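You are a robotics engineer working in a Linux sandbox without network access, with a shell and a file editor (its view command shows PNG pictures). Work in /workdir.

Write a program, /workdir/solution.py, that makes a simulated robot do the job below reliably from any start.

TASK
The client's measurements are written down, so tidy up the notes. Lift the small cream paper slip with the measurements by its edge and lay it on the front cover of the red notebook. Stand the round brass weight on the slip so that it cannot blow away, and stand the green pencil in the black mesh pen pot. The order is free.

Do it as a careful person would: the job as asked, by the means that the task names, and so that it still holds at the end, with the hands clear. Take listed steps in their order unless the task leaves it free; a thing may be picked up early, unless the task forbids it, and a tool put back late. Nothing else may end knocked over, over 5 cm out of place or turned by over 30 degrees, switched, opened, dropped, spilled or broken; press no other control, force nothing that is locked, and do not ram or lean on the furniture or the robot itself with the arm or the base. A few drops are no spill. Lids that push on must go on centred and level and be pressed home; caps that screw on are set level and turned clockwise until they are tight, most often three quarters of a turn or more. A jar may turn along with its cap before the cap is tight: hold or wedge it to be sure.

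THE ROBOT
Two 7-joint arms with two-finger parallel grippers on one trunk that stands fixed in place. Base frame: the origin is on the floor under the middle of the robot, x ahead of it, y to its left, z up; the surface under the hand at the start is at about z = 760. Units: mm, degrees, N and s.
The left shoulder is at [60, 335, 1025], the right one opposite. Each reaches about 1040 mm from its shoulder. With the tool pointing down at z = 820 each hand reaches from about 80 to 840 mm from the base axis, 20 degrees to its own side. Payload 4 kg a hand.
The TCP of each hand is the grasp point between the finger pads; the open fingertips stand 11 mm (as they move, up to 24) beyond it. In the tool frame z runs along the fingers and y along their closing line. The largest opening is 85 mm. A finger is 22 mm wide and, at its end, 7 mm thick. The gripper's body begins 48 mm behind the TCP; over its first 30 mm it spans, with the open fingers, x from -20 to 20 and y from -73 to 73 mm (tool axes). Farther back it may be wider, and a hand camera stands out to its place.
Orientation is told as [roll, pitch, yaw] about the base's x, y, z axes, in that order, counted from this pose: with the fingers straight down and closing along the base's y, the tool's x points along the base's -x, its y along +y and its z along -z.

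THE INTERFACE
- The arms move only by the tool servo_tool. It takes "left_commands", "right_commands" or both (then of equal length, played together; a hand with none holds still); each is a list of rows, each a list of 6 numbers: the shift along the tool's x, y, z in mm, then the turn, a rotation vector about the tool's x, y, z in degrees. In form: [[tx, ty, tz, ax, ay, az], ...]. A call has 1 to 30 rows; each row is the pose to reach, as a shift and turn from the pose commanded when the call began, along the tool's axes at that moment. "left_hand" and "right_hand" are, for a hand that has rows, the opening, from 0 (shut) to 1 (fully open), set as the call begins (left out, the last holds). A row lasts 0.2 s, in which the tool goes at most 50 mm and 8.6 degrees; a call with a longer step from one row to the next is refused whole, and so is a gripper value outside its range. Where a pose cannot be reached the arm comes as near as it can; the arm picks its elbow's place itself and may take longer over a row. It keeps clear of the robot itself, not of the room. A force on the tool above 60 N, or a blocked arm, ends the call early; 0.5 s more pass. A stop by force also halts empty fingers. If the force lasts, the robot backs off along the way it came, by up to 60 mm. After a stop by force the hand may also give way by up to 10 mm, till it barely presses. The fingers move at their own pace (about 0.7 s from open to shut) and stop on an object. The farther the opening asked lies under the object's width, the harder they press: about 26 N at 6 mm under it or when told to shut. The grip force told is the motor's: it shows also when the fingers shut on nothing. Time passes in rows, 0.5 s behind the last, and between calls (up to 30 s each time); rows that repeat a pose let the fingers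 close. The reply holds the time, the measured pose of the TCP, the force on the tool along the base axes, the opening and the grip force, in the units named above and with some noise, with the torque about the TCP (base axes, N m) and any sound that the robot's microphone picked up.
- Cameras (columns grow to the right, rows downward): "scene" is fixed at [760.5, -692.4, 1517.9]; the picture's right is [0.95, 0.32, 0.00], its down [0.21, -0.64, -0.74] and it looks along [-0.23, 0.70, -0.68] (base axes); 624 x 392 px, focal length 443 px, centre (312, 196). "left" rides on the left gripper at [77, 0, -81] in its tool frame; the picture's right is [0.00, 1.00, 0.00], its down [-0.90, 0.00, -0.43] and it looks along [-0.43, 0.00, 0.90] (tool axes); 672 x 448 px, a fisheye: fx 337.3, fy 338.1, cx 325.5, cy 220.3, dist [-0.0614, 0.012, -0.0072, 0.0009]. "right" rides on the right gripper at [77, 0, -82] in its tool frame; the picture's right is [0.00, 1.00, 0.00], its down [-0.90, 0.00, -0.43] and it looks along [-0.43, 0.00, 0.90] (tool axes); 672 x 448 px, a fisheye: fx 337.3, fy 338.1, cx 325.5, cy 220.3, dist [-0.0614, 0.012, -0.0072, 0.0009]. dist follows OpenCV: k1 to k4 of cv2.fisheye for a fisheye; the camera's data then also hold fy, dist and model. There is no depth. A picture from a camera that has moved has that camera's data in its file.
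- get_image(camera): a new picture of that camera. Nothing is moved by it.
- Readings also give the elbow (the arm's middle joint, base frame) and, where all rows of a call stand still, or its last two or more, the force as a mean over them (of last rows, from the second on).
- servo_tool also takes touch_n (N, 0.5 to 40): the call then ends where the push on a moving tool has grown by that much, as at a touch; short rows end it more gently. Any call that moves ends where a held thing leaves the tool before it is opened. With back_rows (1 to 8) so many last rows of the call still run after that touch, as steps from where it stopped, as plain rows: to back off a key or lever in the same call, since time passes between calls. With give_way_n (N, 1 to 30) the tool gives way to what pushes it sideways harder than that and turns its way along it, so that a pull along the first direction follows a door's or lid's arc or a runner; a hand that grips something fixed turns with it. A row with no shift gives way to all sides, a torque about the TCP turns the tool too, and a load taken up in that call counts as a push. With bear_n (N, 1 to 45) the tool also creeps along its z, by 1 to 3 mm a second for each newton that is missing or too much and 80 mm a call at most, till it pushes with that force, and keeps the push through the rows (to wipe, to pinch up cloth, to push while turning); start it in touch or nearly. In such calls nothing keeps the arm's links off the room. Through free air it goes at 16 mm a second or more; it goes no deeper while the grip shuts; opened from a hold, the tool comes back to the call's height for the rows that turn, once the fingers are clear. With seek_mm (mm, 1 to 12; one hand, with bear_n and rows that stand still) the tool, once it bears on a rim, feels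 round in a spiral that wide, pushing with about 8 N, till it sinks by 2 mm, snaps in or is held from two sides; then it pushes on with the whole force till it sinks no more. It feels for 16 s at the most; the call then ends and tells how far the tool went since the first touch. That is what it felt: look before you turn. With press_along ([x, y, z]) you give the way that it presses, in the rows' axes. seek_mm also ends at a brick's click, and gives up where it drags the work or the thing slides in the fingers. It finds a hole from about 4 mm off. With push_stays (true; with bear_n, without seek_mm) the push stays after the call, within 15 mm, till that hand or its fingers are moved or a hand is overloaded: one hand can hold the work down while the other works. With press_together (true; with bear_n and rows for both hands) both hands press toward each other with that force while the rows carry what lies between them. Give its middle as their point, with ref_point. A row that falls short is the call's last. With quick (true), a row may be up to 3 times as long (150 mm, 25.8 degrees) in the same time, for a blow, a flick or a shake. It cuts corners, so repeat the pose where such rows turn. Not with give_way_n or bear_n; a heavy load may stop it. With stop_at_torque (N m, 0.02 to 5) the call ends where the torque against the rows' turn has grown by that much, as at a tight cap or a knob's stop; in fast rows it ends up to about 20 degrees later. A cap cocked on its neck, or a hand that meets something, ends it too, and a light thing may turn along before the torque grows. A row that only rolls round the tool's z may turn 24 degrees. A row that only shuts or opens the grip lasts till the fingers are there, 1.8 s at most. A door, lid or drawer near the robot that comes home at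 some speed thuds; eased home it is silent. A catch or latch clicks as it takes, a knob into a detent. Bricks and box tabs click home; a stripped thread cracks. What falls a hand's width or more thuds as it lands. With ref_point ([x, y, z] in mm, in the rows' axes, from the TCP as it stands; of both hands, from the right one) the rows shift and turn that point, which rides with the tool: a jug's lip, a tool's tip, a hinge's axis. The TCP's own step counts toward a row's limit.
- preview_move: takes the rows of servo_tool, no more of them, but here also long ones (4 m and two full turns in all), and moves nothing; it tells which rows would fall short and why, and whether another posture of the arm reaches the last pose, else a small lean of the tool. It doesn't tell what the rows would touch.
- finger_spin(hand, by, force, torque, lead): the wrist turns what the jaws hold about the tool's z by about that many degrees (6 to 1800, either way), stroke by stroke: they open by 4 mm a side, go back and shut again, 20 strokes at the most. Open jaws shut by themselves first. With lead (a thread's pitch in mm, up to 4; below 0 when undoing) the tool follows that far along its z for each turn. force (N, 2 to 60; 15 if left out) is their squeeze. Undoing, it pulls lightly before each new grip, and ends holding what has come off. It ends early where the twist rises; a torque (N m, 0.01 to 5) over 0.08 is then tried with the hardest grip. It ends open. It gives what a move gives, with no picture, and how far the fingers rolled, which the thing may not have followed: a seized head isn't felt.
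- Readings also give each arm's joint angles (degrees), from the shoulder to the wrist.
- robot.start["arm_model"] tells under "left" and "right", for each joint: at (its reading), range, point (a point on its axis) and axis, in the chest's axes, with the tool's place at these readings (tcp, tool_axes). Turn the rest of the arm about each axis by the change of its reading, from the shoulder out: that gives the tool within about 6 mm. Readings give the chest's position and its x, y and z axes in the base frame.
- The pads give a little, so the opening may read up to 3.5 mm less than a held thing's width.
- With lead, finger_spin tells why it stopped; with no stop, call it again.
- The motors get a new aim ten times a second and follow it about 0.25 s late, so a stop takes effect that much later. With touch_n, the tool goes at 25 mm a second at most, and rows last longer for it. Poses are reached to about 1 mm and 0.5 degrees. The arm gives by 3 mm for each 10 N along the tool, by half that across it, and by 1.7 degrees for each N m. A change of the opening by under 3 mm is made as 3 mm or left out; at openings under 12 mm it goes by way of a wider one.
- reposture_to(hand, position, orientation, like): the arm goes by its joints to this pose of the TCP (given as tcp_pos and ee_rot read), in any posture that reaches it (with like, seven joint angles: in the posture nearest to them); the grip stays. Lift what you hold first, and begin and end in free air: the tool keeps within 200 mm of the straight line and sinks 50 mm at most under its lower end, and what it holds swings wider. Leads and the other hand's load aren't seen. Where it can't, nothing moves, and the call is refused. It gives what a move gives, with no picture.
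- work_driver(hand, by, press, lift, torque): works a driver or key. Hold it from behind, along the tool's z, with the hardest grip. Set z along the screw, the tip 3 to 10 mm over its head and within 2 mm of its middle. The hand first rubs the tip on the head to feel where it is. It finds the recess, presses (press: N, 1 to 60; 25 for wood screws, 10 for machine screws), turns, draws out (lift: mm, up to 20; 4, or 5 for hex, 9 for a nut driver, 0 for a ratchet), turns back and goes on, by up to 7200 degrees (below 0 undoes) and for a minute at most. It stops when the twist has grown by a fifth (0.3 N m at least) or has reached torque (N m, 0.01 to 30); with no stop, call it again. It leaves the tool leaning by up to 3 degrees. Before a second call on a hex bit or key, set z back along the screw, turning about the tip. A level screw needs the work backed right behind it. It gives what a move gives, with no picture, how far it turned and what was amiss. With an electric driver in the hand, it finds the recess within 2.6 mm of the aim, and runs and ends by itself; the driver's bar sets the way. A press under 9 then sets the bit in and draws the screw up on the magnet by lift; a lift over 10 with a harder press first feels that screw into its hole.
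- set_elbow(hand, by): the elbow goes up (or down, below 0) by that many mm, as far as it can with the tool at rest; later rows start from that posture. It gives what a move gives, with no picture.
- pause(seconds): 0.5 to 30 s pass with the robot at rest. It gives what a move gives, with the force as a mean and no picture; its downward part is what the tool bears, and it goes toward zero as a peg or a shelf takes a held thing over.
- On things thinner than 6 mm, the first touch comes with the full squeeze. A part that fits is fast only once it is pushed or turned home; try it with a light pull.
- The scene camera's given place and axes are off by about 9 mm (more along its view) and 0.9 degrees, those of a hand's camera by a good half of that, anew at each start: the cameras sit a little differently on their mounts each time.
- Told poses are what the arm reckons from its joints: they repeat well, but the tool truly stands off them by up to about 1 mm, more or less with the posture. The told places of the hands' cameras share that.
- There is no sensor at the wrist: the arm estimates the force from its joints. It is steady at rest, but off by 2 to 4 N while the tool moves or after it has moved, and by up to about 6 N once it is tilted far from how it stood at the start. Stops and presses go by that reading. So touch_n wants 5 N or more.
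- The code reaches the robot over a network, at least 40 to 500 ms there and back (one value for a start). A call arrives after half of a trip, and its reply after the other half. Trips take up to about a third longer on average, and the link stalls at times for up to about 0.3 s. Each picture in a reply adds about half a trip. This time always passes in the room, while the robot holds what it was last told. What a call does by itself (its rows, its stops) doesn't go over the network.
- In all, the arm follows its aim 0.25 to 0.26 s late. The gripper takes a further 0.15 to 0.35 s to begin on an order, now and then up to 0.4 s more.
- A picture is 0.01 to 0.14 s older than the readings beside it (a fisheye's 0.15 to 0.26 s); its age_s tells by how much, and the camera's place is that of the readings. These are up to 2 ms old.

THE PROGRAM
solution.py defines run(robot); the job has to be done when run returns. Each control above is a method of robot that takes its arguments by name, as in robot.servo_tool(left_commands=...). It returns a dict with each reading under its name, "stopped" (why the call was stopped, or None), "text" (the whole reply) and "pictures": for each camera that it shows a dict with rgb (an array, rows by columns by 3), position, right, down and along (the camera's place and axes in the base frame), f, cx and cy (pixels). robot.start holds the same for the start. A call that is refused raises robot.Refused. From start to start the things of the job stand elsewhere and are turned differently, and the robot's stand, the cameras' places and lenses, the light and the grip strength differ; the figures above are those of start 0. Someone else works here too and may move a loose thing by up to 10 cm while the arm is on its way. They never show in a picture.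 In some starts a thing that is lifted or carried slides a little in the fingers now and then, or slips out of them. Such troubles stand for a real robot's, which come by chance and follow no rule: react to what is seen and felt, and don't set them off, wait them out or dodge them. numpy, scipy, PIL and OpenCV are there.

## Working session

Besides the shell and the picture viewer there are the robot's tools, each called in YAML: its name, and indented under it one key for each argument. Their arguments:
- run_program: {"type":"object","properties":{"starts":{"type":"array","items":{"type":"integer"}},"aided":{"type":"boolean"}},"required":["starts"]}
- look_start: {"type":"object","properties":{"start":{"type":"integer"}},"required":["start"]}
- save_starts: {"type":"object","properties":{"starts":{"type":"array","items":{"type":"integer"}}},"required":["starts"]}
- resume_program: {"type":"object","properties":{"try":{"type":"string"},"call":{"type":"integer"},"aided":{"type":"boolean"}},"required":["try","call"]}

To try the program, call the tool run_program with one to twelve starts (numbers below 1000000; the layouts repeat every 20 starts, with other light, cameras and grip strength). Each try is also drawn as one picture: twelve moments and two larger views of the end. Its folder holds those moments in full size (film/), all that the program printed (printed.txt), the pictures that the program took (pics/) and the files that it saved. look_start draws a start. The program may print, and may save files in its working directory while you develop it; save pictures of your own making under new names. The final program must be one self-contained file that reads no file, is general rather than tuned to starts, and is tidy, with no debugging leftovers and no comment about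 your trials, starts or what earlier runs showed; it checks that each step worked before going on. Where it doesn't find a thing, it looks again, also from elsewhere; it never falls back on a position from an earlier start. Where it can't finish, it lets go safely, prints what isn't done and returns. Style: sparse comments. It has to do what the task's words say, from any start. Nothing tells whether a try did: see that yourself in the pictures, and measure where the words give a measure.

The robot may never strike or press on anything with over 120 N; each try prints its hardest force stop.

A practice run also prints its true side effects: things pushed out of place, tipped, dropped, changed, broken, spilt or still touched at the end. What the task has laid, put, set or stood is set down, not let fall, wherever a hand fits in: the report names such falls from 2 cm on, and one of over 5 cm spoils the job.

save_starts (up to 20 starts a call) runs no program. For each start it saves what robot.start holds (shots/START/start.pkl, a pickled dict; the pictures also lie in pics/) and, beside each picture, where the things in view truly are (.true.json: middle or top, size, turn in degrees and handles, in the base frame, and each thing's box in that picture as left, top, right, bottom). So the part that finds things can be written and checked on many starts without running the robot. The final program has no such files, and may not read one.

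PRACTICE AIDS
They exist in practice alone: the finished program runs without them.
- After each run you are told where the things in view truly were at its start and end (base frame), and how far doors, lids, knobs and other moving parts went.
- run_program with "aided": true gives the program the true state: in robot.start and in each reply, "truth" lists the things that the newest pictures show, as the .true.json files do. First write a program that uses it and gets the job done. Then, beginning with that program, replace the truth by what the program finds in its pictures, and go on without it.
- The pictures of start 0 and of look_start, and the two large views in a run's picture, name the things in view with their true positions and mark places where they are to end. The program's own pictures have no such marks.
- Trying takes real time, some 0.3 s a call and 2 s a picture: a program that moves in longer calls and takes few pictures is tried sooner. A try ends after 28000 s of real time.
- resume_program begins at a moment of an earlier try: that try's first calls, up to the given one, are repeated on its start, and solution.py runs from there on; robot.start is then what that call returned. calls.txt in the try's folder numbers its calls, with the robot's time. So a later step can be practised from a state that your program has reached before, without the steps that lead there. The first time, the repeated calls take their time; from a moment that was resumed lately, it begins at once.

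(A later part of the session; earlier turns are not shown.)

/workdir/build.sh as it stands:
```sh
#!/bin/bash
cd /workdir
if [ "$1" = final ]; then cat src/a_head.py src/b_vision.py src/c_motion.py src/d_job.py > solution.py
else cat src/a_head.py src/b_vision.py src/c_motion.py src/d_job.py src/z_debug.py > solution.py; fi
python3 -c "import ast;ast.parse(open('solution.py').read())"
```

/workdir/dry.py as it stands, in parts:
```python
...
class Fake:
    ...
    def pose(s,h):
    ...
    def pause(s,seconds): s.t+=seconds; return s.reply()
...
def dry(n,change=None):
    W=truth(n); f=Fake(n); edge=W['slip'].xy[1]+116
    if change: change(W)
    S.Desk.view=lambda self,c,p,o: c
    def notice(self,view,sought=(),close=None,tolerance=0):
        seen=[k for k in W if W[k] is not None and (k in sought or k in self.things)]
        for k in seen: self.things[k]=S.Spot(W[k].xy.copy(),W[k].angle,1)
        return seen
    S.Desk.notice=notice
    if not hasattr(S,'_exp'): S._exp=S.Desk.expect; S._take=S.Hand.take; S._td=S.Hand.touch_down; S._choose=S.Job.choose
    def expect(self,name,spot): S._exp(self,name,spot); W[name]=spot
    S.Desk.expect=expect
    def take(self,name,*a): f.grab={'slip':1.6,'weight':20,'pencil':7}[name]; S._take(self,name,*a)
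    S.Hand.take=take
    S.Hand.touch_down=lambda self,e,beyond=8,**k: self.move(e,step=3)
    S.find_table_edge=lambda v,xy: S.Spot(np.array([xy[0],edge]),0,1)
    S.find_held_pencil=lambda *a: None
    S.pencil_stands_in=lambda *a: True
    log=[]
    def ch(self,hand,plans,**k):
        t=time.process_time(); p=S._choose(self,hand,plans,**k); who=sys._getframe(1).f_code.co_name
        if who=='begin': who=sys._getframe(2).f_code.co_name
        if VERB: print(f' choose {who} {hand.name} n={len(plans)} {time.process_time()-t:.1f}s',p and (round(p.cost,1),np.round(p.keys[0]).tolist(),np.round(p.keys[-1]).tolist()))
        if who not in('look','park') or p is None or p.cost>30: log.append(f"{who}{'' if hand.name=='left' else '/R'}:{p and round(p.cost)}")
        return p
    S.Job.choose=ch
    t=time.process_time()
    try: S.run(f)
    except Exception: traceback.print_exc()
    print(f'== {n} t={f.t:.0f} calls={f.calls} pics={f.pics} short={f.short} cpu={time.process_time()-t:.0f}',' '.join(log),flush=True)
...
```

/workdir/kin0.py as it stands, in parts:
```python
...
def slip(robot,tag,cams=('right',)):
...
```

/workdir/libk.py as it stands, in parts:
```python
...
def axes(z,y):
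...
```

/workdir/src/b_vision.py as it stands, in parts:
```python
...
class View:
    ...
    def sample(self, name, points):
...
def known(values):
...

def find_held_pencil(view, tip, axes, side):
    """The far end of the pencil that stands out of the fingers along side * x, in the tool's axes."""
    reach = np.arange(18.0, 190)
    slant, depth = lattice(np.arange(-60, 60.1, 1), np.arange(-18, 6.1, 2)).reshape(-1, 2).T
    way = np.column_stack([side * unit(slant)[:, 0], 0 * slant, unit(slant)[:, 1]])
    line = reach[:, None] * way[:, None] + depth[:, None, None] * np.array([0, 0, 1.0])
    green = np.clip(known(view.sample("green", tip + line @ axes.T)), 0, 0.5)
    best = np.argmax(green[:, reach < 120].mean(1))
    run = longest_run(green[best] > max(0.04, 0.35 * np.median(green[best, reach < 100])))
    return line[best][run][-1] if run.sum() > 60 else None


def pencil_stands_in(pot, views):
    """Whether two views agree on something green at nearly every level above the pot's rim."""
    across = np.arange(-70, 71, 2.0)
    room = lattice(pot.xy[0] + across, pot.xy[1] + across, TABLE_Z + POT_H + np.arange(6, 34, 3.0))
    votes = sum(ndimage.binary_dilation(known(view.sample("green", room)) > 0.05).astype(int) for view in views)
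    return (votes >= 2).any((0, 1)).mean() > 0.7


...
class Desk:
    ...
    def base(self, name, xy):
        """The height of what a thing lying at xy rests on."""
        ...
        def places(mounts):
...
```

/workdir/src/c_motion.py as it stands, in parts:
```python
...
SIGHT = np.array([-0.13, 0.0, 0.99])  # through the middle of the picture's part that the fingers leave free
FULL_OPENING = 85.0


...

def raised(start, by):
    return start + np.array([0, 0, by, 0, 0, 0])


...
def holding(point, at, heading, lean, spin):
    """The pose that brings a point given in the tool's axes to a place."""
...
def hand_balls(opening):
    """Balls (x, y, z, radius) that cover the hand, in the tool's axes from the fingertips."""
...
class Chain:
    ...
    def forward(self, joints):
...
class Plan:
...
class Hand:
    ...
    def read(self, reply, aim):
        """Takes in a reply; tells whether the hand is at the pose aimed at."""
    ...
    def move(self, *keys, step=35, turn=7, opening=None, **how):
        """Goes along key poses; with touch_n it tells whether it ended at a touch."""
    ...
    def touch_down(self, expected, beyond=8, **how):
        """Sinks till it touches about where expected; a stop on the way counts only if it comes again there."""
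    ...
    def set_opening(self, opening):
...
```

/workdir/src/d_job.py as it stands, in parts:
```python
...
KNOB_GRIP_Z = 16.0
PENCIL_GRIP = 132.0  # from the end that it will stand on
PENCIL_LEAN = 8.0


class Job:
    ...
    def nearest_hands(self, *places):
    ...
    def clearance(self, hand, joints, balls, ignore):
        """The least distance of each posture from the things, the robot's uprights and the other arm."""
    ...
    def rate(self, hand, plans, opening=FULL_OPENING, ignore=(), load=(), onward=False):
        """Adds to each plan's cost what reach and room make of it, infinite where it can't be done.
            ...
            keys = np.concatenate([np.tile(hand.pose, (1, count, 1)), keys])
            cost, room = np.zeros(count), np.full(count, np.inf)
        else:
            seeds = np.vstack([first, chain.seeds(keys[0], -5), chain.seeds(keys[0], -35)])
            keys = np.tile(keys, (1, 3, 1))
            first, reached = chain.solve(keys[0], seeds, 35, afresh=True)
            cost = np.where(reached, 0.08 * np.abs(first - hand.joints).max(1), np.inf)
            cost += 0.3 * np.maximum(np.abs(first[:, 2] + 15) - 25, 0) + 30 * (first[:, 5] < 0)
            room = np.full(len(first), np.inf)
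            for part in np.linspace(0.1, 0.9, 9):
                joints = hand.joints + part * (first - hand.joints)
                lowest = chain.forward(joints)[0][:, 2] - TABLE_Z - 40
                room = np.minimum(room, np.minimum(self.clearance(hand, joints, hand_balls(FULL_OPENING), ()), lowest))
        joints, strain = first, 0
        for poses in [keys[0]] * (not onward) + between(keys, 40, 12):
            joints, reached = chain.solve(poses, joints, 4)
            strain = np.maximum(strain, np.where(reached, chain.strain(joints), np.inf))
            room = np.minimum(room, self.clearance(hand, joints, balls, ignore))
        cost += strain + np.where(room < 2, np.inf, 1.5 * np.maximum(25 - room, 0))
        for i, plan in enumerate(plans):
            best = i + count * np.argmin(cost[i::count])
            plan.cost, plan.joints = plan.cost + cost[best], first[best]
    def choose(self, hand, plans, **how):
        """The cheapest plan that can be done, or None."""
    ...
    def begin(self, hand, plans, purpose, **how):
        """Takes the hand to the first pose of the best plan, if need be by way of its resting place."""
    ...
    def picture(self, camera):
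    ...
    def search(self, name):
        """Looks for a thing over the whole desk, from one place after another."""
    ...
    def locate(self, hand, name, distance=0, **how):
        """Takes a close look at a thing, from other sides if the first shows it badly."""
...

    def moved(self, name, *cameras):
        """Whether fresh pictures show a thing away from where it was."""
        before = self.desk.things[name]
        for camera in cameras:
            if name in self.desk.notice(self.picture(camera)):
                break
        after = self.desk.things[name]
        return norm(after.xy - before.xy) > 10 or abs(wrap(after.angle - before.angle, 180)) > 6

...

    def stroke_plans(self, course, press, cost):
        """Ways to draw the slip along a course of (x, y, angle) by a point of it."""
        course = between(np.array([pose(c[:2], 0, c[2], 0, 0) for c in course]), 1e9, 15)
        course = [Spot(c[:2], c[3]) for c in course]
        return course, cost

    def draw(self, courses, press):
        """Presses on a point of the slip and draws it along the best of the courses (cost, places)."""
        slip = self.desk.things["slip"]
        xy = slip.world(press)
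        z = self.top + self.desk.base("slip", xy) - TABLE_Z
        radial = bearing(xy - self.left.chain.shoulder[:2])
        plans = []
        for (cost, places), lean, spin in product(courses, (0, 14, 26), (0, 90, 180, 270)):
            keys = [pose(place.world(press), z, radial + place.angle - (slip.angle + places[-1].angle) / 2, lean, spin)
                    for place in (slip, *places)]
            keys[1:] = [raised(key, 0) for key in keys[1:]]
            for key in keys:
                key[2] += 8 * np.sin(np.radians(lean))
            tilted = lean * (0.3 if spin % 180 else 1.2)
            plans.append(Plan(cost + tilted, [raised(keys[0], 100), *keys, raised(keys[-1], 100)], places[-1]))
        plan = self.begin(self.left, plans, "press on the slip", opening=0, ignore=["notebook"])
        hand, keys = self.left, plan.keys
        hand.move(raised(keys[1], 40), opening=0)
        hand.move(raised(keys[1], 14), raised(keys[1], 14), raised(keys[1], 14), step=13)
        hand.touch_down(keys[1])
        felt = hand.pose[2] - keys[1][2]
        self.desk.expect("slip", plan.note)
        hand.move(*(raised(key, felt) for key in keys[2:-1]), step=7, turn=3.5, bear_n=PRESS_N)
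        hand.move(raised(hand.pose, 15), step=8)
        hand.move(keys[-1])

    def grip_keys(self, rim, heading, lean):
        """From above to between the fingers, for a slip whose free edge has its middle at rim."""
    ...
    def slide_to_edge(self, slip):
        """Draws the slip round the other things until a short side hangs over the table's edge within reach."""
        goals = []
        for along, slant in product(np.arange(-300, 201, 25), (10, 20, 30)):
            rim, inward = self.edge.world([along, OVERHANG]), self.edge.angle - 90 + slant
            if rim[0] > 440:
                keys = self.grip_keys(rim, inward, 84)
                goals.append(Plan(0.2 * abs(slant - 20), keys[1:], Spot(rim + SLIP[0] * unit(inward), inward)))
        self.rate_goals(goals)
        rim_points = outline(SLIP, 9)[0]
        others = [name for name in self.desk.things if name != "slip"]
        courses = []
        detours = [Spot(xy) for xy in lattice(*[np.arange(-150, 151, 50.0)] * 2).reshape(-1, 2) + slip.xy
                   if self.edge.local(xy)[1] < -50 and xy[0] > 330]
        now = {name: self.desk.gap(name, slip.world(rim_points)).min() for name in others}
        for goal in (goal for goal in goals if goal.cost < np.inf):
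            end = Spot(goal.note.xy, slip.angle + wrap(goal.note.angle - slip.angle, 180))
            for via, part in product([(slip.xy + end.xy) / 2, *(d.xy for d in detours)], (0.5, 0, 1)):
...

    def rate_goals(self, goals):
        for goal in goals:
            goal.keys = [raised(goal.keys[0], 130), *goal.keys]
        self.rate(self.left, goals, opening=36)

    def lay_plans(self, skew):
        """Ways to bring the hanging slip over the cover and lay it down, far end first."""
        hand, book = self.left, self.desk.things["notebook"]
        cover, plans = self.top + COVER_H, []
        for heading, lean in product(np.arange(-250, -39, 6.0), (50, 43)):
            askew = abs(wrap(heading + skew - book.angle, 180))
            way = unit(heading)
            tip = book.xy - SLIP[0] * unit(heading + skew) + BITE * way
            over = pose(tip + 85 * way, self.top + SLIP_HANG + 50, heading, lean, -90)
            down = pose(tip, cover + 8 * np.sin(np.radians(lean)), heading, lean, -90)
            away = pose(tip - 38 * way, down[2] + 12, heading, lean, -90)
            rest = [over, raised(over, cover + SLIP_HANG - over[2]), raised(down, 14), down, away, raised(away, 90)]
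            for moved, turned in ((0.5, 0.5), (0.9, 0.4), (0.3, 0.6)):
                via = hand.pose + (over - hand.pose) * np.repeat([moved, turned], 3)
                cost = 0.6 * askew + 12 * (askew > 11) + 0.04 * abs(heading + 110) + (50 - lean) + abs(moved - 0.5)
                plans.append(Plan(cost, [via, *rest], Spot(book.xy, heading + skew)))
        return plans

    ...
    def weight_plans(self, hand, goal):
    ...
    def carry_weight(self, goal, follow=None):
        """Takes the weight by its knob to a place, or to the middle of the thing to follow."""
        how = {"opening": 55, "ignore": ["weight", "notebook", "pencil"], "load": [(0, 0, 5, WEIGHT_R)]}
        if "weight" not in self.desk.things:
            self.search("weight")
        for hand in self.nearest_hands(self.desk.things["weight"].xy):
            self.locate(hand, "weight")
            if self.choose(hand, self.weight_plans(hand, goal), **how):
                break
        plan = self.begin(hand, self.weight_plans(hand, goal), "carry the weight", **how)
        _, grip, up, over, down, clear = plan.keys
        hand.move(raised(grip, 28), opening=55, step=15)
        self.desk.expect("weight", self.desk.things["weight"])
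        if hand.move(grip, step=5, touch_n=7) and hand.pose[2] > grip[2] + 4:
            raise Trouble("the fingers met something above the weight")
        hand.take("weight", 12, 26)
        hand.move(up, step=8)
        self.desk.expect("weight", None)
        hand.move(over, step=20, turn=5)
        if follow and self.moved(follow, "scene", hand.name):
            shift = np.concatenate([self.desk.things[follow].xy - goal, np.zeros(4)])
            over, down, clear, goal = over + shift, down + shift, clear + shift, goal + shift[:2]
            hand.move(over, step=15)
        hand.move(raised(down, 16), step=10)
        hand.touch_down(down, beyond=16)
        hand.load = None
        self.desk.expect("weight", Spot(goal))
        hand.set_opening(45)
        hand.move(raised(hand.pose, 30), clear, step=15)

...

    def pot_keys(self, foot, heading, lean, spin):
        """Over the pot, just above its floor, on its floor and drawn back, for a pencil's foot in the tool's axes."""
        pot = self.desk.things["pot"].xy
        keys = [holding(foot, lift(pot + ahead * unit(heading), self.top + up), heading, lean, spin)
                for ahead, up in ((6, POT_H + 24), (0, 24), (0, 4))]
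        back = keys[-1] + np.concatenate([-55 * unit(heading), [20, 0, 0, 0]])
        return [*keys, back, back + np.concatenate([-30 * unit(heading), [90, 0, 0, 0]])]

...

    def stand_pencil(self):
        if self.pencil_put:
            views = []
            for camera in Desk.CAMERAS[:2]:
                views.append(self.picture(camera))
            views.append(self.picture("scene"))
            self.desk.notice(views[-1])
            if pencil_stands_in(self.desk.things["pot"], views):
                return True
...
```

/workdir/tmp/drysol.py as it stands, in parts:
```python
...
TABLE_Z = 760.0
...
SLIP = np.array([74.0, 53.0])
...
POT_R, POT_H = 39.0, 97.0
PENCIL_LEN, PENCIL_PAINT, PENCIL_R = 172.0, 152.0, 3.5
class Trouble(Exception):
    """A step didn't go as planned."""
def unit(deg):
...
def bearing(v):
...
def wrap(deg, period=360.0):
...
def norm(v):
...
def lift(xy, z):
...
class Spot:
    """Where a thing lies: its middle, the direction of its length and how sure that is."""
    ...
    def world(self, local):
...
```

```bash
cd /workdir && export OMP_NUM_THREADS=1; for n in 0 1 5 8; do python3 dry.py -v $n 2>&1 | sed -n '/carry_pencil/,$p' | cut -c1-200 | head -32; done
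```

```text
 choose carry_pencil right n=192 0.8s (np.float64(45.2), [450.0, -167.0, 845.0, -90.0, 0.0, 180.0], [778.0, -236.0, 1011.0, 80.0, 82.0, 180.0])
   servo right 6 [ 450. -167.  869.] [  22.   28.   -1.  106.    1.   46. -113.]
   servo right 5 [ 450. -167.  798.] [  22.   36.   -1.  110.    1.   34. -113.]
   servo right 5 [ 450. -167.  784.] [  22.   37.   -1.  110.    1.   32. -113.]
   servo right 1 [ 450. -167.  785.] [  22.   37.   -1.  110.    1.   32. -113.]
   servo right 1 [ 450. -167.  785.] [  22.   37.   -1.  110.    1.   32. -113.]
   servo right 13 [ 450. -167.  909.] [  22.   24.   -1.  103.    1.   53. -113.]
   servo right 20 [ 570. -195.  966.] [  4.  19. -18. 107.  27.  29. -36.]
   servo right 19 [ 774. -259. 1015.] [-33.  91. -99.  34.  17.  79.  84.]
 choose look left n=30 0.1s (np.float64(3.9), [649.0, -155.0, 1143.0, -50.0, 34.0, 270.0], [649.0, -155.0, 1143.0, -50.0, 34.0, 270.0])
   repos left [ 641. -144. 1163.] [ 28.  43. -27.  34.  15.  71. -83.]
   servo right 1 [ 774. -259. 1015.] [-33.  91. -99.  34.  17.  79.  84.]
   servo right 9 [ 773. -265.  918.] [-32.  98. -98.  33.  19.  80.  91.]
   servo right 7 [ 773. -265.  898.] [-32. 100. -98.  31.  19.  80.  93.]
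   servo right 1 [ 773. -265.  898.] [-32. 100. -98.  31.  19.  80.  93.]
   servo right 6 [ 763. -319.  918.] [-34.  98. -99.  26.  19.  88.  93.]
   servo right 3 [ 758. -349. 1008.] [ -35.   91. -100.   22.   17.   93.   87.]
 choose park left n=2 0.0s (np.float64(4.9), [430.0, 390.0, 1110.0, -35.0, 20.0, 0.0], [430.0, 390.0, 1110.0, -35.0, 20.0, 0.0])
   repos left [ 423.  395. 1133.] [ -25.   -1.   -1.   95.  -18.   76. -118.]
 choose park right n=2 0.0s (np.float64(16.3), [430.0, -390.0, 1110.0, 35.0, 20.0, 0.0], [430.0, -390.0, 1110.0, 35.0, 20.0, 0.0])
   repos right [ 423. -395. 1133.] [ -55.   -1.  -29.   95.  -18.   76. -117.]
done
== 0 t=178 calls=71 pics=18 short=0 cpu=4 draw:25 lay_slip:10 carry_slip:10 carry_slip:7 carry_weight/R:8 carry_weight/R:8 carry_pencil/R:45
 choose carry_pencil right n=192 0.8s (np.float64(48.6), [400.0, -217.0, 845.0, -90.0, 0.0, 180.0], [582.0, -344.0, 1011.0, -80.0, 82.0, 180.0])
   repos right [ 400. -217.  869.] [  21.   21.    4.  118.   -2.   41. -106.]
   servo right 5 [ 400. -217.  798.] [  20.   31.    3.  122.   -3.   27. -105.]
   servo right 5 [ 400. -217.  783.] [  20.   33.    3.  123.   -3.   25. -105.]
   servo right 1 [ 400. -217.  785.] [  20.   32.    3.  123.   -3.   25. -105.]
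   servo right 1 [ 400. -217.  785.] [  20.   32.    3.  123.   -3.   25. -105.]
   servo right 13 [ 400. -217.  909.] [  21.   17.    4.  115.   -2.   48. -106.]
   servo right 18 [ 578. -321. 1015.] [  47.   55.   24.   82.   55.   88. -131.]
 choose look left n=30 0.1s None
 choose park right n=2 0.0s (np.float64(5.8), [430.0, -390.0, 1110.0, 35.0, 20.0, 0.0], [430.0, -390.0, 1110.0, 35.0, 20.0, 0.0])
   repos right [ 423. -395. 1133.] [ -25.   -1.   -1.   95.  -18.   76. -118.]
 choose look left n=30 0.1s (np.float64(6.2), [424.0, -257.0, 1143.0, -30.0, 34.0, 270.0], [424.0, -257.0, 1143.0, -30.0, 34.0, 270.0])
   repos left [ 412. -251. 1163.] [  59.   33.  -19.   51.   34.   73. -136.]
   servo right 26 [ 466. -373. 1094.] [ -23.  -12.  -12.  122.  -14.   30. -102.]
   servo right 25 [ 516. -345. 1055.] [ -91.  -42.  -89.  123.   22.   16. -136.]
   servo right 25 [ 578. -321. 1015.] [-118.  -69. -116.   80.   26.   69. -108.]
   servo right 1 [ 578. -321. 1015.] [-118.  -69. -116.   80.   26.   69. -108.]
   servo right 9 [ 577. -315.  918.] [-119.  -78. -120.   79.   21.   68. -115.]
   servo right 7 [ 577. -315.  898.] [-120.  -80. -121.   79.   20.   68. -117.]
   servo right 1 [ 577. -315.  898.] [-120.  -80. -121.   79.   20.   68. -117.]
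   servo right 6 [ 567. -261.  918.] [-117.  -79. -121.   73.   20.   76. -114.]
   servo right 3 [ 562. -231. 1008.] [-115.  -71. -119.   70.   23.   83. -108.]
 choose park left n=2 0.0s None
   servo left 2 [ 412. -251. 1203.] [  61.   34.  -19.   41.   34.   80. -132.]
 choose park left n=2 0.0s (np.float64(27.8), [430.0, 390.0, 1110.0, -35.0, 20.0, 0.0], [430.0, 390.0, 1110.0, -35.0, 20.0, 0.0])
   repos left [ 423.  395. 1133.] [ -55.   -1.  -29.   95.  -18.   76. -117.]
done
== 1 t=198 calls=74 pics=19 short=0 cpu=4 draw:20 lay_slip:5 carry_slip:5 carry_slip:1 carry_weight/R:8 carry_weight/R:8 carry_pencil/R:49 look:None park:None
 choose carry_pencil right n=192 0.8s (np.float64(44.7), [450.0, -167.0, 845.0, -90.0, 0.0, 180.0], [678.0, -254.0, 1011.0, -80.0, 82.0, 180.0])
   repos right [ 450. -167.  869.] [  25.   28.    4.  106.   -3.   46. -110.]
   servo right 5 [ 450. -167.  798.] [  25.   35.    3.  110.   -4.   35. -109.]
   servo right 5 [ 450. -167.  784.] [  25.   37.    3.  111.   -4.   32. -109.]
   servo right 1 [ 450. -167.  785.] [  25.   37.    3.  111.   -4.   32. -109.]
   servo right 1 [ 450. -167.  785.] [  25.   37.    3.  111.   -4.   32. -109.]
   servo right 13 [ 450. -167.  909.] [  26.   24.    4.  103.   -2.   53. -110.]
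   servo right 18 [ 674. -231. 1015.] [  44.   71.   29.   42.   49.  101. -110.]
 choose look left n=30 0.1s (np.float64(48.0), [443.0, -242.0, 1081.0, 10.0, 52.0, 90.0], [443.0, -242.0, 1081.0, 10.0, 52.0, 90.0])
   repos left [ 424. -245. 1096.] [-83. -69. -80.  43. -38.  83.  36.]
   servo right 1 [ 674. -231. 1015.] [  44.   71.   29.   42.   49.  101. -110.]
   servo right 9 [ 673. -225.  918.] [  44.   80.   28.   39.   46.  100. -117.]
   servo right 7 [ 673. -225.  898.] [  44.   82.   27.   38.   46.  100. -118.]
   servo right 1 [ 673. -225.  898.] [  44.   82.   27.   38.   46.  100. -118.]
   servo right 6 [ 663. -171.  918.] [  45.   86.   28.   24.   46.  110. -111.]
   servo right 3 [ 668. -139. 1006.] [ 44.  84.  32.   8.  49. 117. -96.]
trying again: the right hand didn't get there: out of reach
 choose park left n=2 0.0s (np.float64(12.2), [430.0, 390.0, 1110.0, -35.0, 20.0, 0.0], [430.0, 390.0, 1110.0, -35.0, 20.0, 0.0])
   repos left [ 423.  395. 1133.] [ -55.   -1.  -29.   95.  -18.   77. -117.]
 choose park right n=2 0.0s (np.float64(7.0), [430.0, -390.0, 1110.0, 35.0, 20.0, 0.0], [430.0, -390.0, 1110.0, 35.0, 20.0, 0.0])
   repos right [ 423. -395. 1133.] [ -25.   -1.   -1.   95.  -18.   76. -118.]
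done
== 5 t=180 calls=70 pics=18 short=1 cpu=4 draw:27 lay_slip:10 carry_slip:10 carry_slip:2 carry_weight:1 carry_weight:1 carry_pencil/R:45 look:48
 choose carry_pencil right n=192 0.7s (np.float64(51.1), [400.0, -167.0, 845.0, -90.0, 0.0, 180.0], [526.0, -230.0, 1011.0, -80.0, 82.0, 180.0])
   repos right [ 400. -167.  869.] [  29.   23.    4.  115.   -3.   42. -113.]
   servo right 5 [ 400. -167.  798.] [  28.   32.    3.  119.   -4.   29. -112.]
   servo right 5 [ 400. -167.  783.] [  28.   34.    3.  119.   -4.   27. -112.]
   servo right 1 [ 400. -167.  785.] [  28.   34.    3.  119.   -4.   27. -112.]
   servo right 1 [ 400. -167.  785.] [  28.   34.    3.  119.   -4.   27. -112.]
   servo right 13 [ 400. -167.  909.] [  29.   19.    5.  111.   -2.   50. -113.]
   servo right 18 [ 522. -207. 1015.] [  57.   57.   22.   75.   48.  101. -131.]
 choose look left n=30 0.1s None
 choose park right n=2 0.0s (np.float64(6.6), [430.0, -390.0, 1110.0, 35.0, 20.0, 0.0], [430.0, -390.0, 1110.0, 35.0, 20.0, 0.0])
   repos right [ 423. -395. 1133.] [ -25.   -1.   -1.   95.  -18.   76. -118.]
 choose look left n=30 0.1s (np.float64(5.7), [368.0, -143.0, 1143.0, -30.0, 34.0, 270.0], [368.0, -143.0, 1143.0, -30.0, 34.0, 270.0])
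   repos left [ 356. -137. 1163.] [  51.   14.  -24.   79.   32.   64. -141.]
   servo right 26 [ 447. -334. 1094.] [ -25.  -16.  -19.  124.  -10.   30. -112.]
   servo right 25 [ 478. -269. 1055.] [ -78.  -47.  -88.  120.   13.   29. -135.]
   servo right 25 [ 522. -207. 1015.] [-108.  -72. -114.   73.   18.   85. -105.]
   servo right 1 [ 522. -207. 1015.] [-108.  -72. -114.   73.   18.   85. -105.]
   servo right 9 [ 521. -201.  918.] [-109.  -81. -118.   71.   13.   83. -112.]
   servo right 7 [ 521. -201.  898.] [-109.  -83. -119.   70.   12.   83. -113.]
   servo right 1 [ 521. -201.  898.] [-109.  -83. -119.   70.   12.   83. -113.]
   servo right 6 [ 511. -147.  918.] [-109.  -82. -119.   61.   12.   93. -111.]
   servo right 3 [ 506. -117. 1008.] [-108.  -76. -116.   56.   17.  101. -104.]
 choose park left n=2 0.0s None
   servo left 2 [ 356. -137. 1203.] [  51.   14.  -24.   72.   30.   71. -138.]
 choose park left n=2 0.0s None
left out: the left hand has no way to its resting place
done
== 8 t=191 calls=73 pics=19 short=0 cpu=4 draw:19 lay_slip:5 carry_slip:5 carry_slip:1 carry_weight:1 carry_weight:1 carry_pencil/R:51 look:None park:None park:None
```

```bash
cd /workdir && python3 - <<'EOF'
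p='src/d_job.py'; s=open(p).read()
a=s.index("    def pot_keys(self"); b=s.index("    def stand_pencil(self):")
s=s[:a]+'''    def pot_keys(self, foot, heading, lean):
        """Short of the pot, over it, near and on its floor and drawn back, for a pencil's foot in the tool's axes."""
        pot, way = self.desk.things["pot"].xy, unit(heading)
        keys = [holding(foot, lift(pot + ahead * way, self.top + up), heading, lean, 0)
                for ahead, up in ((-85, POT_H + 35), (0, POT_H + 28), (-4, 26), (-4, 4))]
        return [*keys, shifted(keys[-1], -50 * way, 25), shifted(keys[-1], -90 * way, 90)]

    def pencil_plans(self):
        """The fingers take the pencil slanting, so that they slant the other way once it hangs upright."""
        pencil, pot = self.desk.things["pencil"], self.desk.things["pot"]
        z = self.top + self.desk.base("pencil", pencil.xy) - TABLE_Z + FINGER_HALF * np.sin(np.radians(GRIP_SLANT))
        sight = bearing(pot.xy - self.robot.start["pictures"]["scene"]["position"][:2])
        plans = []
        for end, turn, height in product((0, 180), range(-180, 181, 15), (60, 150)):
            start = wrap(pencil.angle + end)
            grip = pose(pencil.xy + (PENCIL_GRIP - PENCIL_LEN / 2) * unit(start), z, start, -GRIP_SLANT, 0)
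            keys = self.pot_keys(PENCIL_FOOT, start + turn, 90 - PENCIL_LEAN - GRIP_SLANT)
            up = raised(grip, height)
            via = up + (keys[0] - up) * [0.3, 0.3, 0.8, 0.5, 0.4, 0]
            cost = (0.03 * abs(turn) + 45 * (end == 180) + 0.1 * (height - 60)
                    + 0.2 * abs(wrap(start + turn - sight - 90, 180)))
            plans.append(Plan(cost, [raised(grip, 85), grip, up, via, *keys]))
        return plans

    def carry_pencil(self):
        how = {"opening": 30, "ignore": ["pencil"]}
        hand = self.hand_for("pencil", lambda hand: self.pencil_plans(), first="pot", **how)
        plan = self.begin(hand, self.pencil_plans(), "carry the pencil", **how)
        _, grip, up, via, short = plan.keys[:5]
        hand.move(raised(grip, 14), opening=30, step=15)
        self.desk.expect("pencil", self.desk.things["pencil"])
        hand.touch_down(raised(grip, -0.8))
        hand.move(raised(hand.pose, 1.0))
        hand.take("pencil", 2.5, 11)
        hand.move(up, step=10)
        self.desk.expect("pencil", None)
        hand.move(via, short, step=20, turn=5)
        for _ in range(4):
            self.robot.pause(seconds=0.5)
            views = [self.picture(camera) for camera in (hand.name, "scene")]
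            if "pot" not in self.desk.notice(views[0], close="pot") + self.desk.notice(views[1]):
                self.desk.notice(views[1], sought=["pot"])
            foot = find_held_pencil(views, hand.tip, hand.axes, PENCIL_FOOT)
            lean = 90 - PENCIL_LEAN - bearing(foot[::2])
            short, over, near, down, back, clear = self.pot_keys(foot, short[3], lean)
            if norm(short[:3] - hand.tip) < 25 and abs(lean - hand.pose[4]) < 8:
                break
            hand.move(raised(short, max(0, hand.pose[2] - short[2])), short, step=15, turn=4)
        hand.move(over, step=15, turn=4)
        if self.moved("pot", "scene"):
            raise Trouble("the pot has moved")
        if hand.move(near, step=5, touch_n=7) and hand.pose[2] > down[2] + 35:
            raise Trouble("the pencil met something on its way into the pot")
        hand.touch_down(down, beyond=7)
        hand.load, self.pencil_put = None, True
        hand.set_opening(30)
        hand.move(back, step=10)
        hand.move(clear)

'''+s[b:]
s=s.replace("""PENCIL_GRIP = 132.0  # from the end that it will stand on
PENCIL_LEAN = 8.0
""","""PENCIL_GRIP = 128.0  # from the end that it will stand on
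GRIP_SLANT, PENCIL_LEAN = 42.0, 8.0
PENCIL_FOOT = PENCIL_GRIP * np.insert(unit(GRIP_SLANT), 1, 0) + [-3, 0, 3]
""")
s=s.replace('''        if "weight" not in self.desk.things:
            self.search("weight")
        for hand in self.nearest_hands(self.desk.things["weight"].xy):
            self.locate(hand, "weight")
            if self.choose(hand, self.weight_plans(hand, goal), **how):
                break
''','''        hand = self.hand_for("weight", lambda hand: self.weight_plans(hand, goal), **how)
''')
s=s.replace('''    def moved(self, name, *cameras):''','''    def hand_for(self, name, plans_of, first=None, **how):
        """The nearer hand that can carry a thing, after it has had a close look at it."""
        names = [first, name] if first else [name]
        for missing in set(names) - set(self.desk.things):
            self.search(missing)
        for hand in self.nearest_hands(*(self.desk.things[one].xy for one in names)):
            for one in names:
                self.locate(hand, one)
            if self.choose(hand, plans_of(hand), **how):
                return hand
        raise Trouble(f"neither hand can carry the {name}")

    def moved(self, name, *cameras):''')
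a=s.index("    def stroke_plans("); b=s.index("    def draw(self")
s=s[:a]+s[b:]
s=s.replace('''            keys = [pose(place.world(press), z, radial + place.angle - (slip.angle + places[-1].angle) / 2, lean, spin)
                    for place in (slip, *places)]
            keys[1:] = [raised(key, 0) for key in keys[1:]]
            for key in keys:
                key[2] += 8 * np.sin(np.radians(lean))
''','''            heading = radial - (slip.angle + places[-1].angle) / 2
            height = z + (4 if spin % 180 else FINGER_HALF) * np.sin(np.radians(lean))
            keys = [pose(place.world(press), height, heading + place.angle, lean, spin) for place in (slip, *places)]
''')
s=s.replace('''                keys = self.grip_keys(rim, inward, 84)
                goals.append(Plan(0.2 * abs(slant - 20), keys[1:], Spot(rim + SLIP[0] * unit(inward), inward)))
        self.rate_goals(goals)
''','''                goals.append(Plan(0.2 * abs(slant - 20), self.grip_keys(rim, inward, 84),
                                  Spot(rim + SLIP[0] * unit(inward), inward)))
        self.rate(self.left, goals, opening=36)
''')
a=s.index("    def rate_goals("); b=s.index("    def lay_plans(")
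s=s[:a]+s[b:]
s=s.replace('''            room = np.full(len(first), np.inf)
            for part in np.linspace(0.1, 0.9, 9):
                joints = hand.joints + part * (first - hand.joints)
                lowest = chain.forward(joints)[0][:, 2] - TABLE_Z - 40
                room = np.minimum(room, np.minimum(self.clearance(hand, joints, hand_balls(FULL_OPENING), ()), lowest))
''','''            rooms = []
            for part in np.linspace(0, 0.9, 10):
                joints = hand.joints + part * (first - hand.joints)
                lowest = chain.forward(joints)[0][:, 2] - TABLE_Z - 40
                rooms.append(np.minimum(self.clearance(hand, joints, hand_balls(FULL_OPENING), ()), lowest))
            room = np.min(rooms, 0) + np.maximum(10 - rooms[0], 0)
''')
open(p,'w').write(s)

p='src/c_motion.py'; s=open(p).read()
s=s.replace("FULL_OPENING = 85.0\n","FULL_OPENING, FINGER_HALF = 85.0, 11.0\n")
s=s.replace('''def raised(start, by):
    return start + np.array([0, 0, by, 0, 0, 0])
''','''def shifted(start, xy, z):
    return start + pose(xy, z, 0, 0, 0)


def raised(start, by):
    return shifted(start, (0, 0), by)
''')
open(p,'w').write(s)

p='src/b_vision.py'; s=open(p).read()
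a=s.index("def find_held_pencil("); b=s.index("def pencil_stands_in(")
s=s[:a]+'''def find_held_pencil(views, tip, axes, expected):
    """The foot of the pencil in the fingers, in the tool's axes; it may have slid or swung between the pads."""
    reach, swings = np.arange(20.0, 190), np.arange(-50, 50.1, 1)
    slants = bearing(expected[::2]) + swings
    lines = np.insert(reach[:, None] * unit(slants)[:, None], 1, 0, axis=-1)
    total = -0.15 * np.abs(swings)[:, None] - 0.05 * np.abs(reach - norm(expected))
    for view in views:
        best = -np.inf
        for aside in np.arange(-4, 4.1, 2):
            way = np.cross(axes @ expected, tip - view.position)
            green = view.sample("green", tip + aside * way / norm(way) + lines @ axes.T)
            best = np.maximum(best, np.cumsum(known(np.clip(green / 0.1, -1, 1)), 1) - abs(aside))
        total = total + best
    return lines[np.unravel_index(np.argmax(total), total.shape)]


'''+s[b:]
open(p,'w').write(s)
p='dry.py'; s=open(p).read()
s=s.replace("S.find_held_pencil=lambda *a: None","S.find_held_pencil=lambda *a: S.PENCIL_FOOT")
open(p,'w').write(s)
EOF
export OMP_NUM_THREADS=1; python3 dry.py -v 0 2>&1 | sed -n '/hand_for right n=100/,$p' | cut -c1-200 | head -32;  (timeout 500 python3 dry.py -n $(seq 1 9) > tmp/d1.txt 2>&1 &  timeout 500 python3 dry.py -n $(seq 10 19) > tmp/d2.txt 2>&1; wait); cat tmp/d1.txt tmp/d2.txt | grep -v '^done' | cut -c1-300 | head -60
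```

```text
 choose hand_for right n=100 0.5s (np.float64(25.5), [450.0, -163.0, 852.0, -90.0, -42.0, 0.0], [693.0, -263.0, 981.0, 0.0, 40.0, 0.0])
 choose carry_pencil right n=100 0.5s (np.float64(25.5), [450.0, -163.0, 852.0, -90.0, -42.0, 0.0], [693.0, -263.0, 981.0, 0.0, 40.0, 0.0])
   repos right [ 450. -179.  870.] [-41.  46. -50. 115. -16.  34. 105.]
   servo right 5 [ 450. -179.  799.] [-39.  56. -46. 116. -13.  25. 109.]
   servo right 5 [ 450. -179.  785.] [-38.  58. -45. 116. -12.  23. 110.]
   servo right 1 [ 450. -179.  786.] [-38.  58. -45. 116. -12.  23. 109.]
   servo right 1 [ 450. -179.  786.] [-38.  58. -45. 116. -12.  23. 109.]
   servo right 6 [ 450. -179.  845.] [-40.  49. -48. 115. -15.  30. 106.]
   servo right 26 [ 686. -263. 1038.] [-19.  27. -41.  95.  51.  33. 131.]
   servo right 6 [ 776. -263. 1031.] [-15.  40. -42.  74.  50.  43. 141.]
   servo right 20 [ 772. -263.  932.] [-11.  43. -32.  84.  60.  29. 127.]
   servo right 8 [ 772. -263.  910.] [ -9.  45. -29.  86.  62.  26. 124.]
   servo right 1 [ 772. -263.  910.] [ -9.  45. -29.  86.  62.  26. 124.]
   servo right 6 [ 722. -263.  935.] [-10.  37. -29.  95.  63.  24. 120.]
   servo right 3 [ 682. -263. 1000.] [-17.  29. -37.  97.  54.  30. 128.]
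 choose park right n=2 0.0s (np.float64(19.6), [430.0, -390.0, 1110.0, 35.0, 20.0, 0.0], [430.0, -390.0, 1110.0, 35.0, 20.0, 0.0])
   repos right [ 423. -395. 1133.] [ -55.   -1.  -29.   95.  -18.   76. -117.]
done
== 0 t=170 calls=68 pics=19 short=0 cpu=5 draw:25 lay_slip:10 carry_slip:10 carry_slip:7 hand_for/R:8 carry_weight/R:8 hand_for/R:26 carry_pencil/R:26
== 1 t=172 calls=68 pics=19 short=0 cpu=5 draw:20 lay_slip:5 carry_slip:5 carry_slip:1 hand_for/R:8 carry_weight/R:8 hand_for/R:26 carry_pencil/R:26
== 2 t=172 calls=69 pics=19 short=0 cpu=4 draw:19 lay_slip:5 carry_slip:5 carry_slip:26 hand_for/R:1 carry_weight/R:1 hand_for/R:23 carry_pencil/R:23
== 3 t=171 calls=68 pics=19 short=0 cpu=4 draw:28 lay_slip:11 carry_slip:11 carry_slip:3 hand_for/R:1 carry_weight/R:1 hand_for/R:16 carry_pencil/R:16
== 4 t=175 calls=68 pics=19 short=0 cpu=4 draw:20 lay_slip:5 carry_slip:5 carry_slip:1 hand_for/R:11 carry_weight/R:11 hand_for/R:12 carry_pencil/R:12
== 5 t=172 calls=68 pics=19 short=0 cpu=3 draw:27 lay_slip:10 carry_slip:10 carry_slip:2 hand_for:1 carry_weight:1 hand_for/R:29 carry_pencil/R:29
== 6 t=192 calls=77 pics=20 short=0 cpu=4 draw:27 lay_slip:10 carry_slip:10 carry_slip:27 draw:2 hand_for:15 carry_weight:15 hand_for/R:21 carry_pencil/R:21
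== 7 t=175 calls=69 pics=19 short=0 cpu=4 draw:19 lay_slip:5 carry_slip:5 carry_slip:21 hand_for:1 carry_weight:1 hand_for/R:52 carry_pencil/R:52
== 8 t=169 calls=68 pics=19 short=0 cpu=4 draw:19 lay_slip:5 carry_slip:5 carry_slip:1 hand_for:1 carry_weight:1 hand_for/R:41 carry_pencil/R:41
== 9 t=190 calls=77 pics=20 short=0 cpu=4 draw:20 lay_slip:5 carry_slip:5 carry_slip:25 draw:2 hand_for/R:1 carry_weight/R:1 hand_for/R:23 carry_pencil/R:23
== 10 t=170 calls=68 pics=19 short=0 cpu=5 draw:31 lay_slip:10 carry_slip:10 carry_slip:1 hand_for/R:3 carry_weight/R:3 hand_for/R:40 carry_pencil/R:40
== 11 t=170 calls=68 pics=19 short=0 cpu=4 draw:19 lay_slip:5 carry_slip:5 carry_slip:2 hand_for/R:1 carry_weight/R:1 hand_for/R:25 carry_pencil/R:25
== 12 t=166 calls=68 pics=19 short=0 cpu=3 draw:27 lay_slip:10 carry_slip:10 carry_slip:8 hand_for:1 carry_weight:1 hand_for/R:30 carry_pencil/R:30
== 13 t=177 calls=69 pics=19 short=0 cpu=4 draw:18 lay_slip:5 carry_slip:5 carry_slip:1 hand_for:1 carry_weight:1 hand_for/R:24 carry_pencil/R:24
== 14 t=171 calls=68 pics=19 short=0 cpu=4 draw:19 lay_slip:5 carry_slip:5 carry_slip:11 hand_for/R:1 carry_weight/R:1 hand_for/R:24 carry_pencil/R:24
== 15 t=197 calls=77 pics=20 short=0 cpu=5 draw:19 lay_slip:5 carry_slip:5 carry_slip:45 draw:2 hand_for/R:13 carry_weight/R:13 hand_for/R:29 carry_pencil/R:29
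== 16 t=192 calls=77 pics=20 short=0 cpu=4 draw:18 lay_slip:5 carry_slip:5 carry_slip:42 draw:3 hand_for:1 carry_weight:1 hand_for/R:22 carry_pencil/R:22
== 17 t=179 calls=68 pics=19 short=0 cpu=4 draw:19 lay_slip:5 carry_slip:5 carry_slip:17 hand_for/R:13 carry_weight/R:13 hand_for/R:18 carry_pencil/R:18
== 18 t=190 calls=77 pics=20 short=0 cpu=4 draw:27 lay_slip:10 carry_slip:10 carry_slip:41 draw:2 hand_for/R:13 carry_weight/R:13 hand_for/R:27 carry_pencil/R:27
== 19 t=188 calls=77 pics=20 short=0 cpu=4 draw:31 lay_slip:10 carry_slip:10 carry_slip:32 draw:2 hand_for:1 carry_weight:1 hand_for/R:24 carry_pencil/R:24
```

```bash
cd /workdir && python3 - <<'EOF'
p='src/d_job.py'; s=open(p).read()
s=s.replace("for end, turn, height in product((0, 180), range(-180, 181, 15), (60, 150)):","for end, turn in product((0, 180), range(-180, 181, 15)):")
s=s.replace('''            up = raised(grip, height)
            via = up + (keys[0] - up) * [0.3, 0.3, 0.8, 0.5, 0.4, 0]
            cost = (0.03 * abs(turn) + 45 * (end == 180) + 0.1 * (height - 60)
                    + 0.2 * abs(wrap(start + turn - sight - 90, 180)))
''','''            up = raised(grip, POT_H + 35)
            via = up + (keys[0] - up) * [0.4, 0.4, 0.8, 0.5, 0.4, 0]
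            cost = 0.03 * abs(turn) + 45 * (end == 180) + 0.2 * abs(wrap(start + turn - sight - 90, 180))
''')
open(p,'w').write(s)
EOF
./build.sh
```

```text
(no output)
```

run_program:
  starts: [0]
  aided: true

```text
start 0: the program ran to its end; ended at 249 s after 89 calls; force stops 0; side effects: none; picture: runs/010_start0/film.png
truly, at the start (base frame, mm): measurement slip middle [750.0, 140.0, 760.0], its own corners [[685.0, 76.0, 760.0], [789.0, 58.0, 760.0], [815.0, 204.0, 760.0], [711.0, 222.0, 760.0]], 100% lying open; notebook middle [324.0, 103.0, 766.0], turned 180.0 degrees; pattern weight middle [711.0, -27.0, 777.0], turned -44.0 degrees; pencil middle [450.0, -121.0, 763.0], turned -90.0 degrees; pen pot middle [773.0, -263.0, 809.0], turned 95.0 degrees
truly, at the end (base frame, mm): measurement slip middle [321.0, 104.0, 773.0], its own corners [[256.0, 41.0, 773.0], [359.0, 22.0, 773.0], [386.0, 168.0, 773.0], [283.0, 186.0, 773.0]], 100% lying open; notebook middle [324.0, 103.0, 766.0], turned 180.0 degrees; pattern weight middle [323.0, 103.0, 790.0], turned -48.0 degrees; pencil middle [789.0, -265.0, 836.0], turned 57.0 degrees; pen pot middle [773.0, -263.0, 809.0], turned 95.0 degrees
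14, 33, 103] like=[-41, 46, -50, 115, -16, 33, 105] 
  [70] t=203.0 servo right 5 {'right_hand': 0.35} p=[448.5, -178.8, 799.3] w=29.4 fz=1.5 q=[-40, 56, -47, 117, -11, 24, 107] 
  [71] t=205.2 servo right 8 {'touch_n': 5} p=[448.4, -179.2, 784.9] w=29.4 fz=2.3 q=[-39, 58, -46, 116, -10, 23, 107] ["stopped in row 8 (right hand): the force on the tool changed by as much as was asked; the commanded pose now lies on the row's lin"]
  [72] t=206.2 servo right 1 {} p=[447.8, -177.7, 785.8] w=29.4 fz=0.1 q=[-39, 58, -46, 117, -10, 22, 107] 
  [73] t=207.7 servo right 1 {'right_hand': 0.0} p=[448.0, -177.8, 785.8] w=8.1 fz=0.1 q=[-39, 58, -46, 116, -10, 22, 107] 
  [74] t=211.2 servo right 14 {} p=[447.4, -178.8, 917.9] w=8.1 fz=-0.7 q=[-45, 41, -56, 113, -15, 39, 99] 
  [75] t=217.2 servo right 26 {} p=[682.3, -263.3, 1037.1] w=8.1 fz=-0.7 q=[-23, 28, -47, 95, 55, 35, 128] 
  [77] picture right
  [78] picture scene
    saw right pot [771.5, -260.0] 0 s=0.65 err=[-1.5, 3.0]
    saw scene pot [771.5, -260.0] 0 s=0.65 err=[-1.5, 3.0]
     find_held_pencil [97.27586739  0.         93.60772203]
  [79] t=221.6 servo right 7 {} p=[775.7, -260.6, 1037.4] w=8.1 fz=-0.6 q=[-16, 41, -46, 74, 54, 46, 138] 
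  [80] picture scene
    saw scene notebook [321.3, 102.5] 90 s=0.99 err=[-2.7, -0.5]; slip [320.9, 103.6] 79 s=1.00 err=[-0.1, -0.4]; weight [322.1, 103.0] 0 s=1.00 err=[-0.9, -0.0]; pot [771.5, -260.0] 0 s=0.65 err=[-1.5, 3.0]
  [81] t=226.8 servo right 20 {'touch_n': 7} p=[770.6, -260.1, 938.1] w=8.1 fz=1.8 q=[-13, 44, -36, 84, 64, 32, 124] 
  [82] t=229.6 servo right 10 {'touch_n': 5} p=[771.9, -260.3, 910.6] w=8.1 fz=0.7 q=[-12, 46, -34, 85, 66, 29, 122] 
  [83] t=231.1 servo right 1 {'right_hand': 0.35} p=[771.9, -260.2, 910.6] w=30.4 fz=0.7 q=[-12, 46, -34, 85, 66, 29, 122] 
  [84] t=233.1 servo right 6 {} p=[720.8, -260.0, 941.4] w=30.4 fz=-0.2 q=[-13, 38, -34, 94, 66, 27, 117] 
  [85] t=234.4 servo right 3 {} p=[680.8, -259.4, 1007.3] w=30.4 fz=0.2 q=[-19, 29, -42, 97, 56, 33, 126] 
<< stand_pencil False
>> stand_pencil
  [86] picture left
  [87] picture right
  [88] picture scene
    saw scene pot [771.5, -260.0] 0 s=0.65 err=[-1.5, 3.0]
     pencil_stands_in True
<< stand_pencil True
    choose right n=2 0.0s (np.float64(19.4), [430.0, -390.0, 1110.0, 35.0, 20.0, 0.0], [430.0, -390.0, 1110.0, 35.0, 20.0, 0.0])
  [89] t=248.8 repos right 0 {} p=[423.5, -394.8, 1133.3] w=30.4 fz=0.1 q=[-44, -1, -19, 95, -18, 76, -117] like=[-55, -1, -29, 95, -18, 76, -117] 
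done
```

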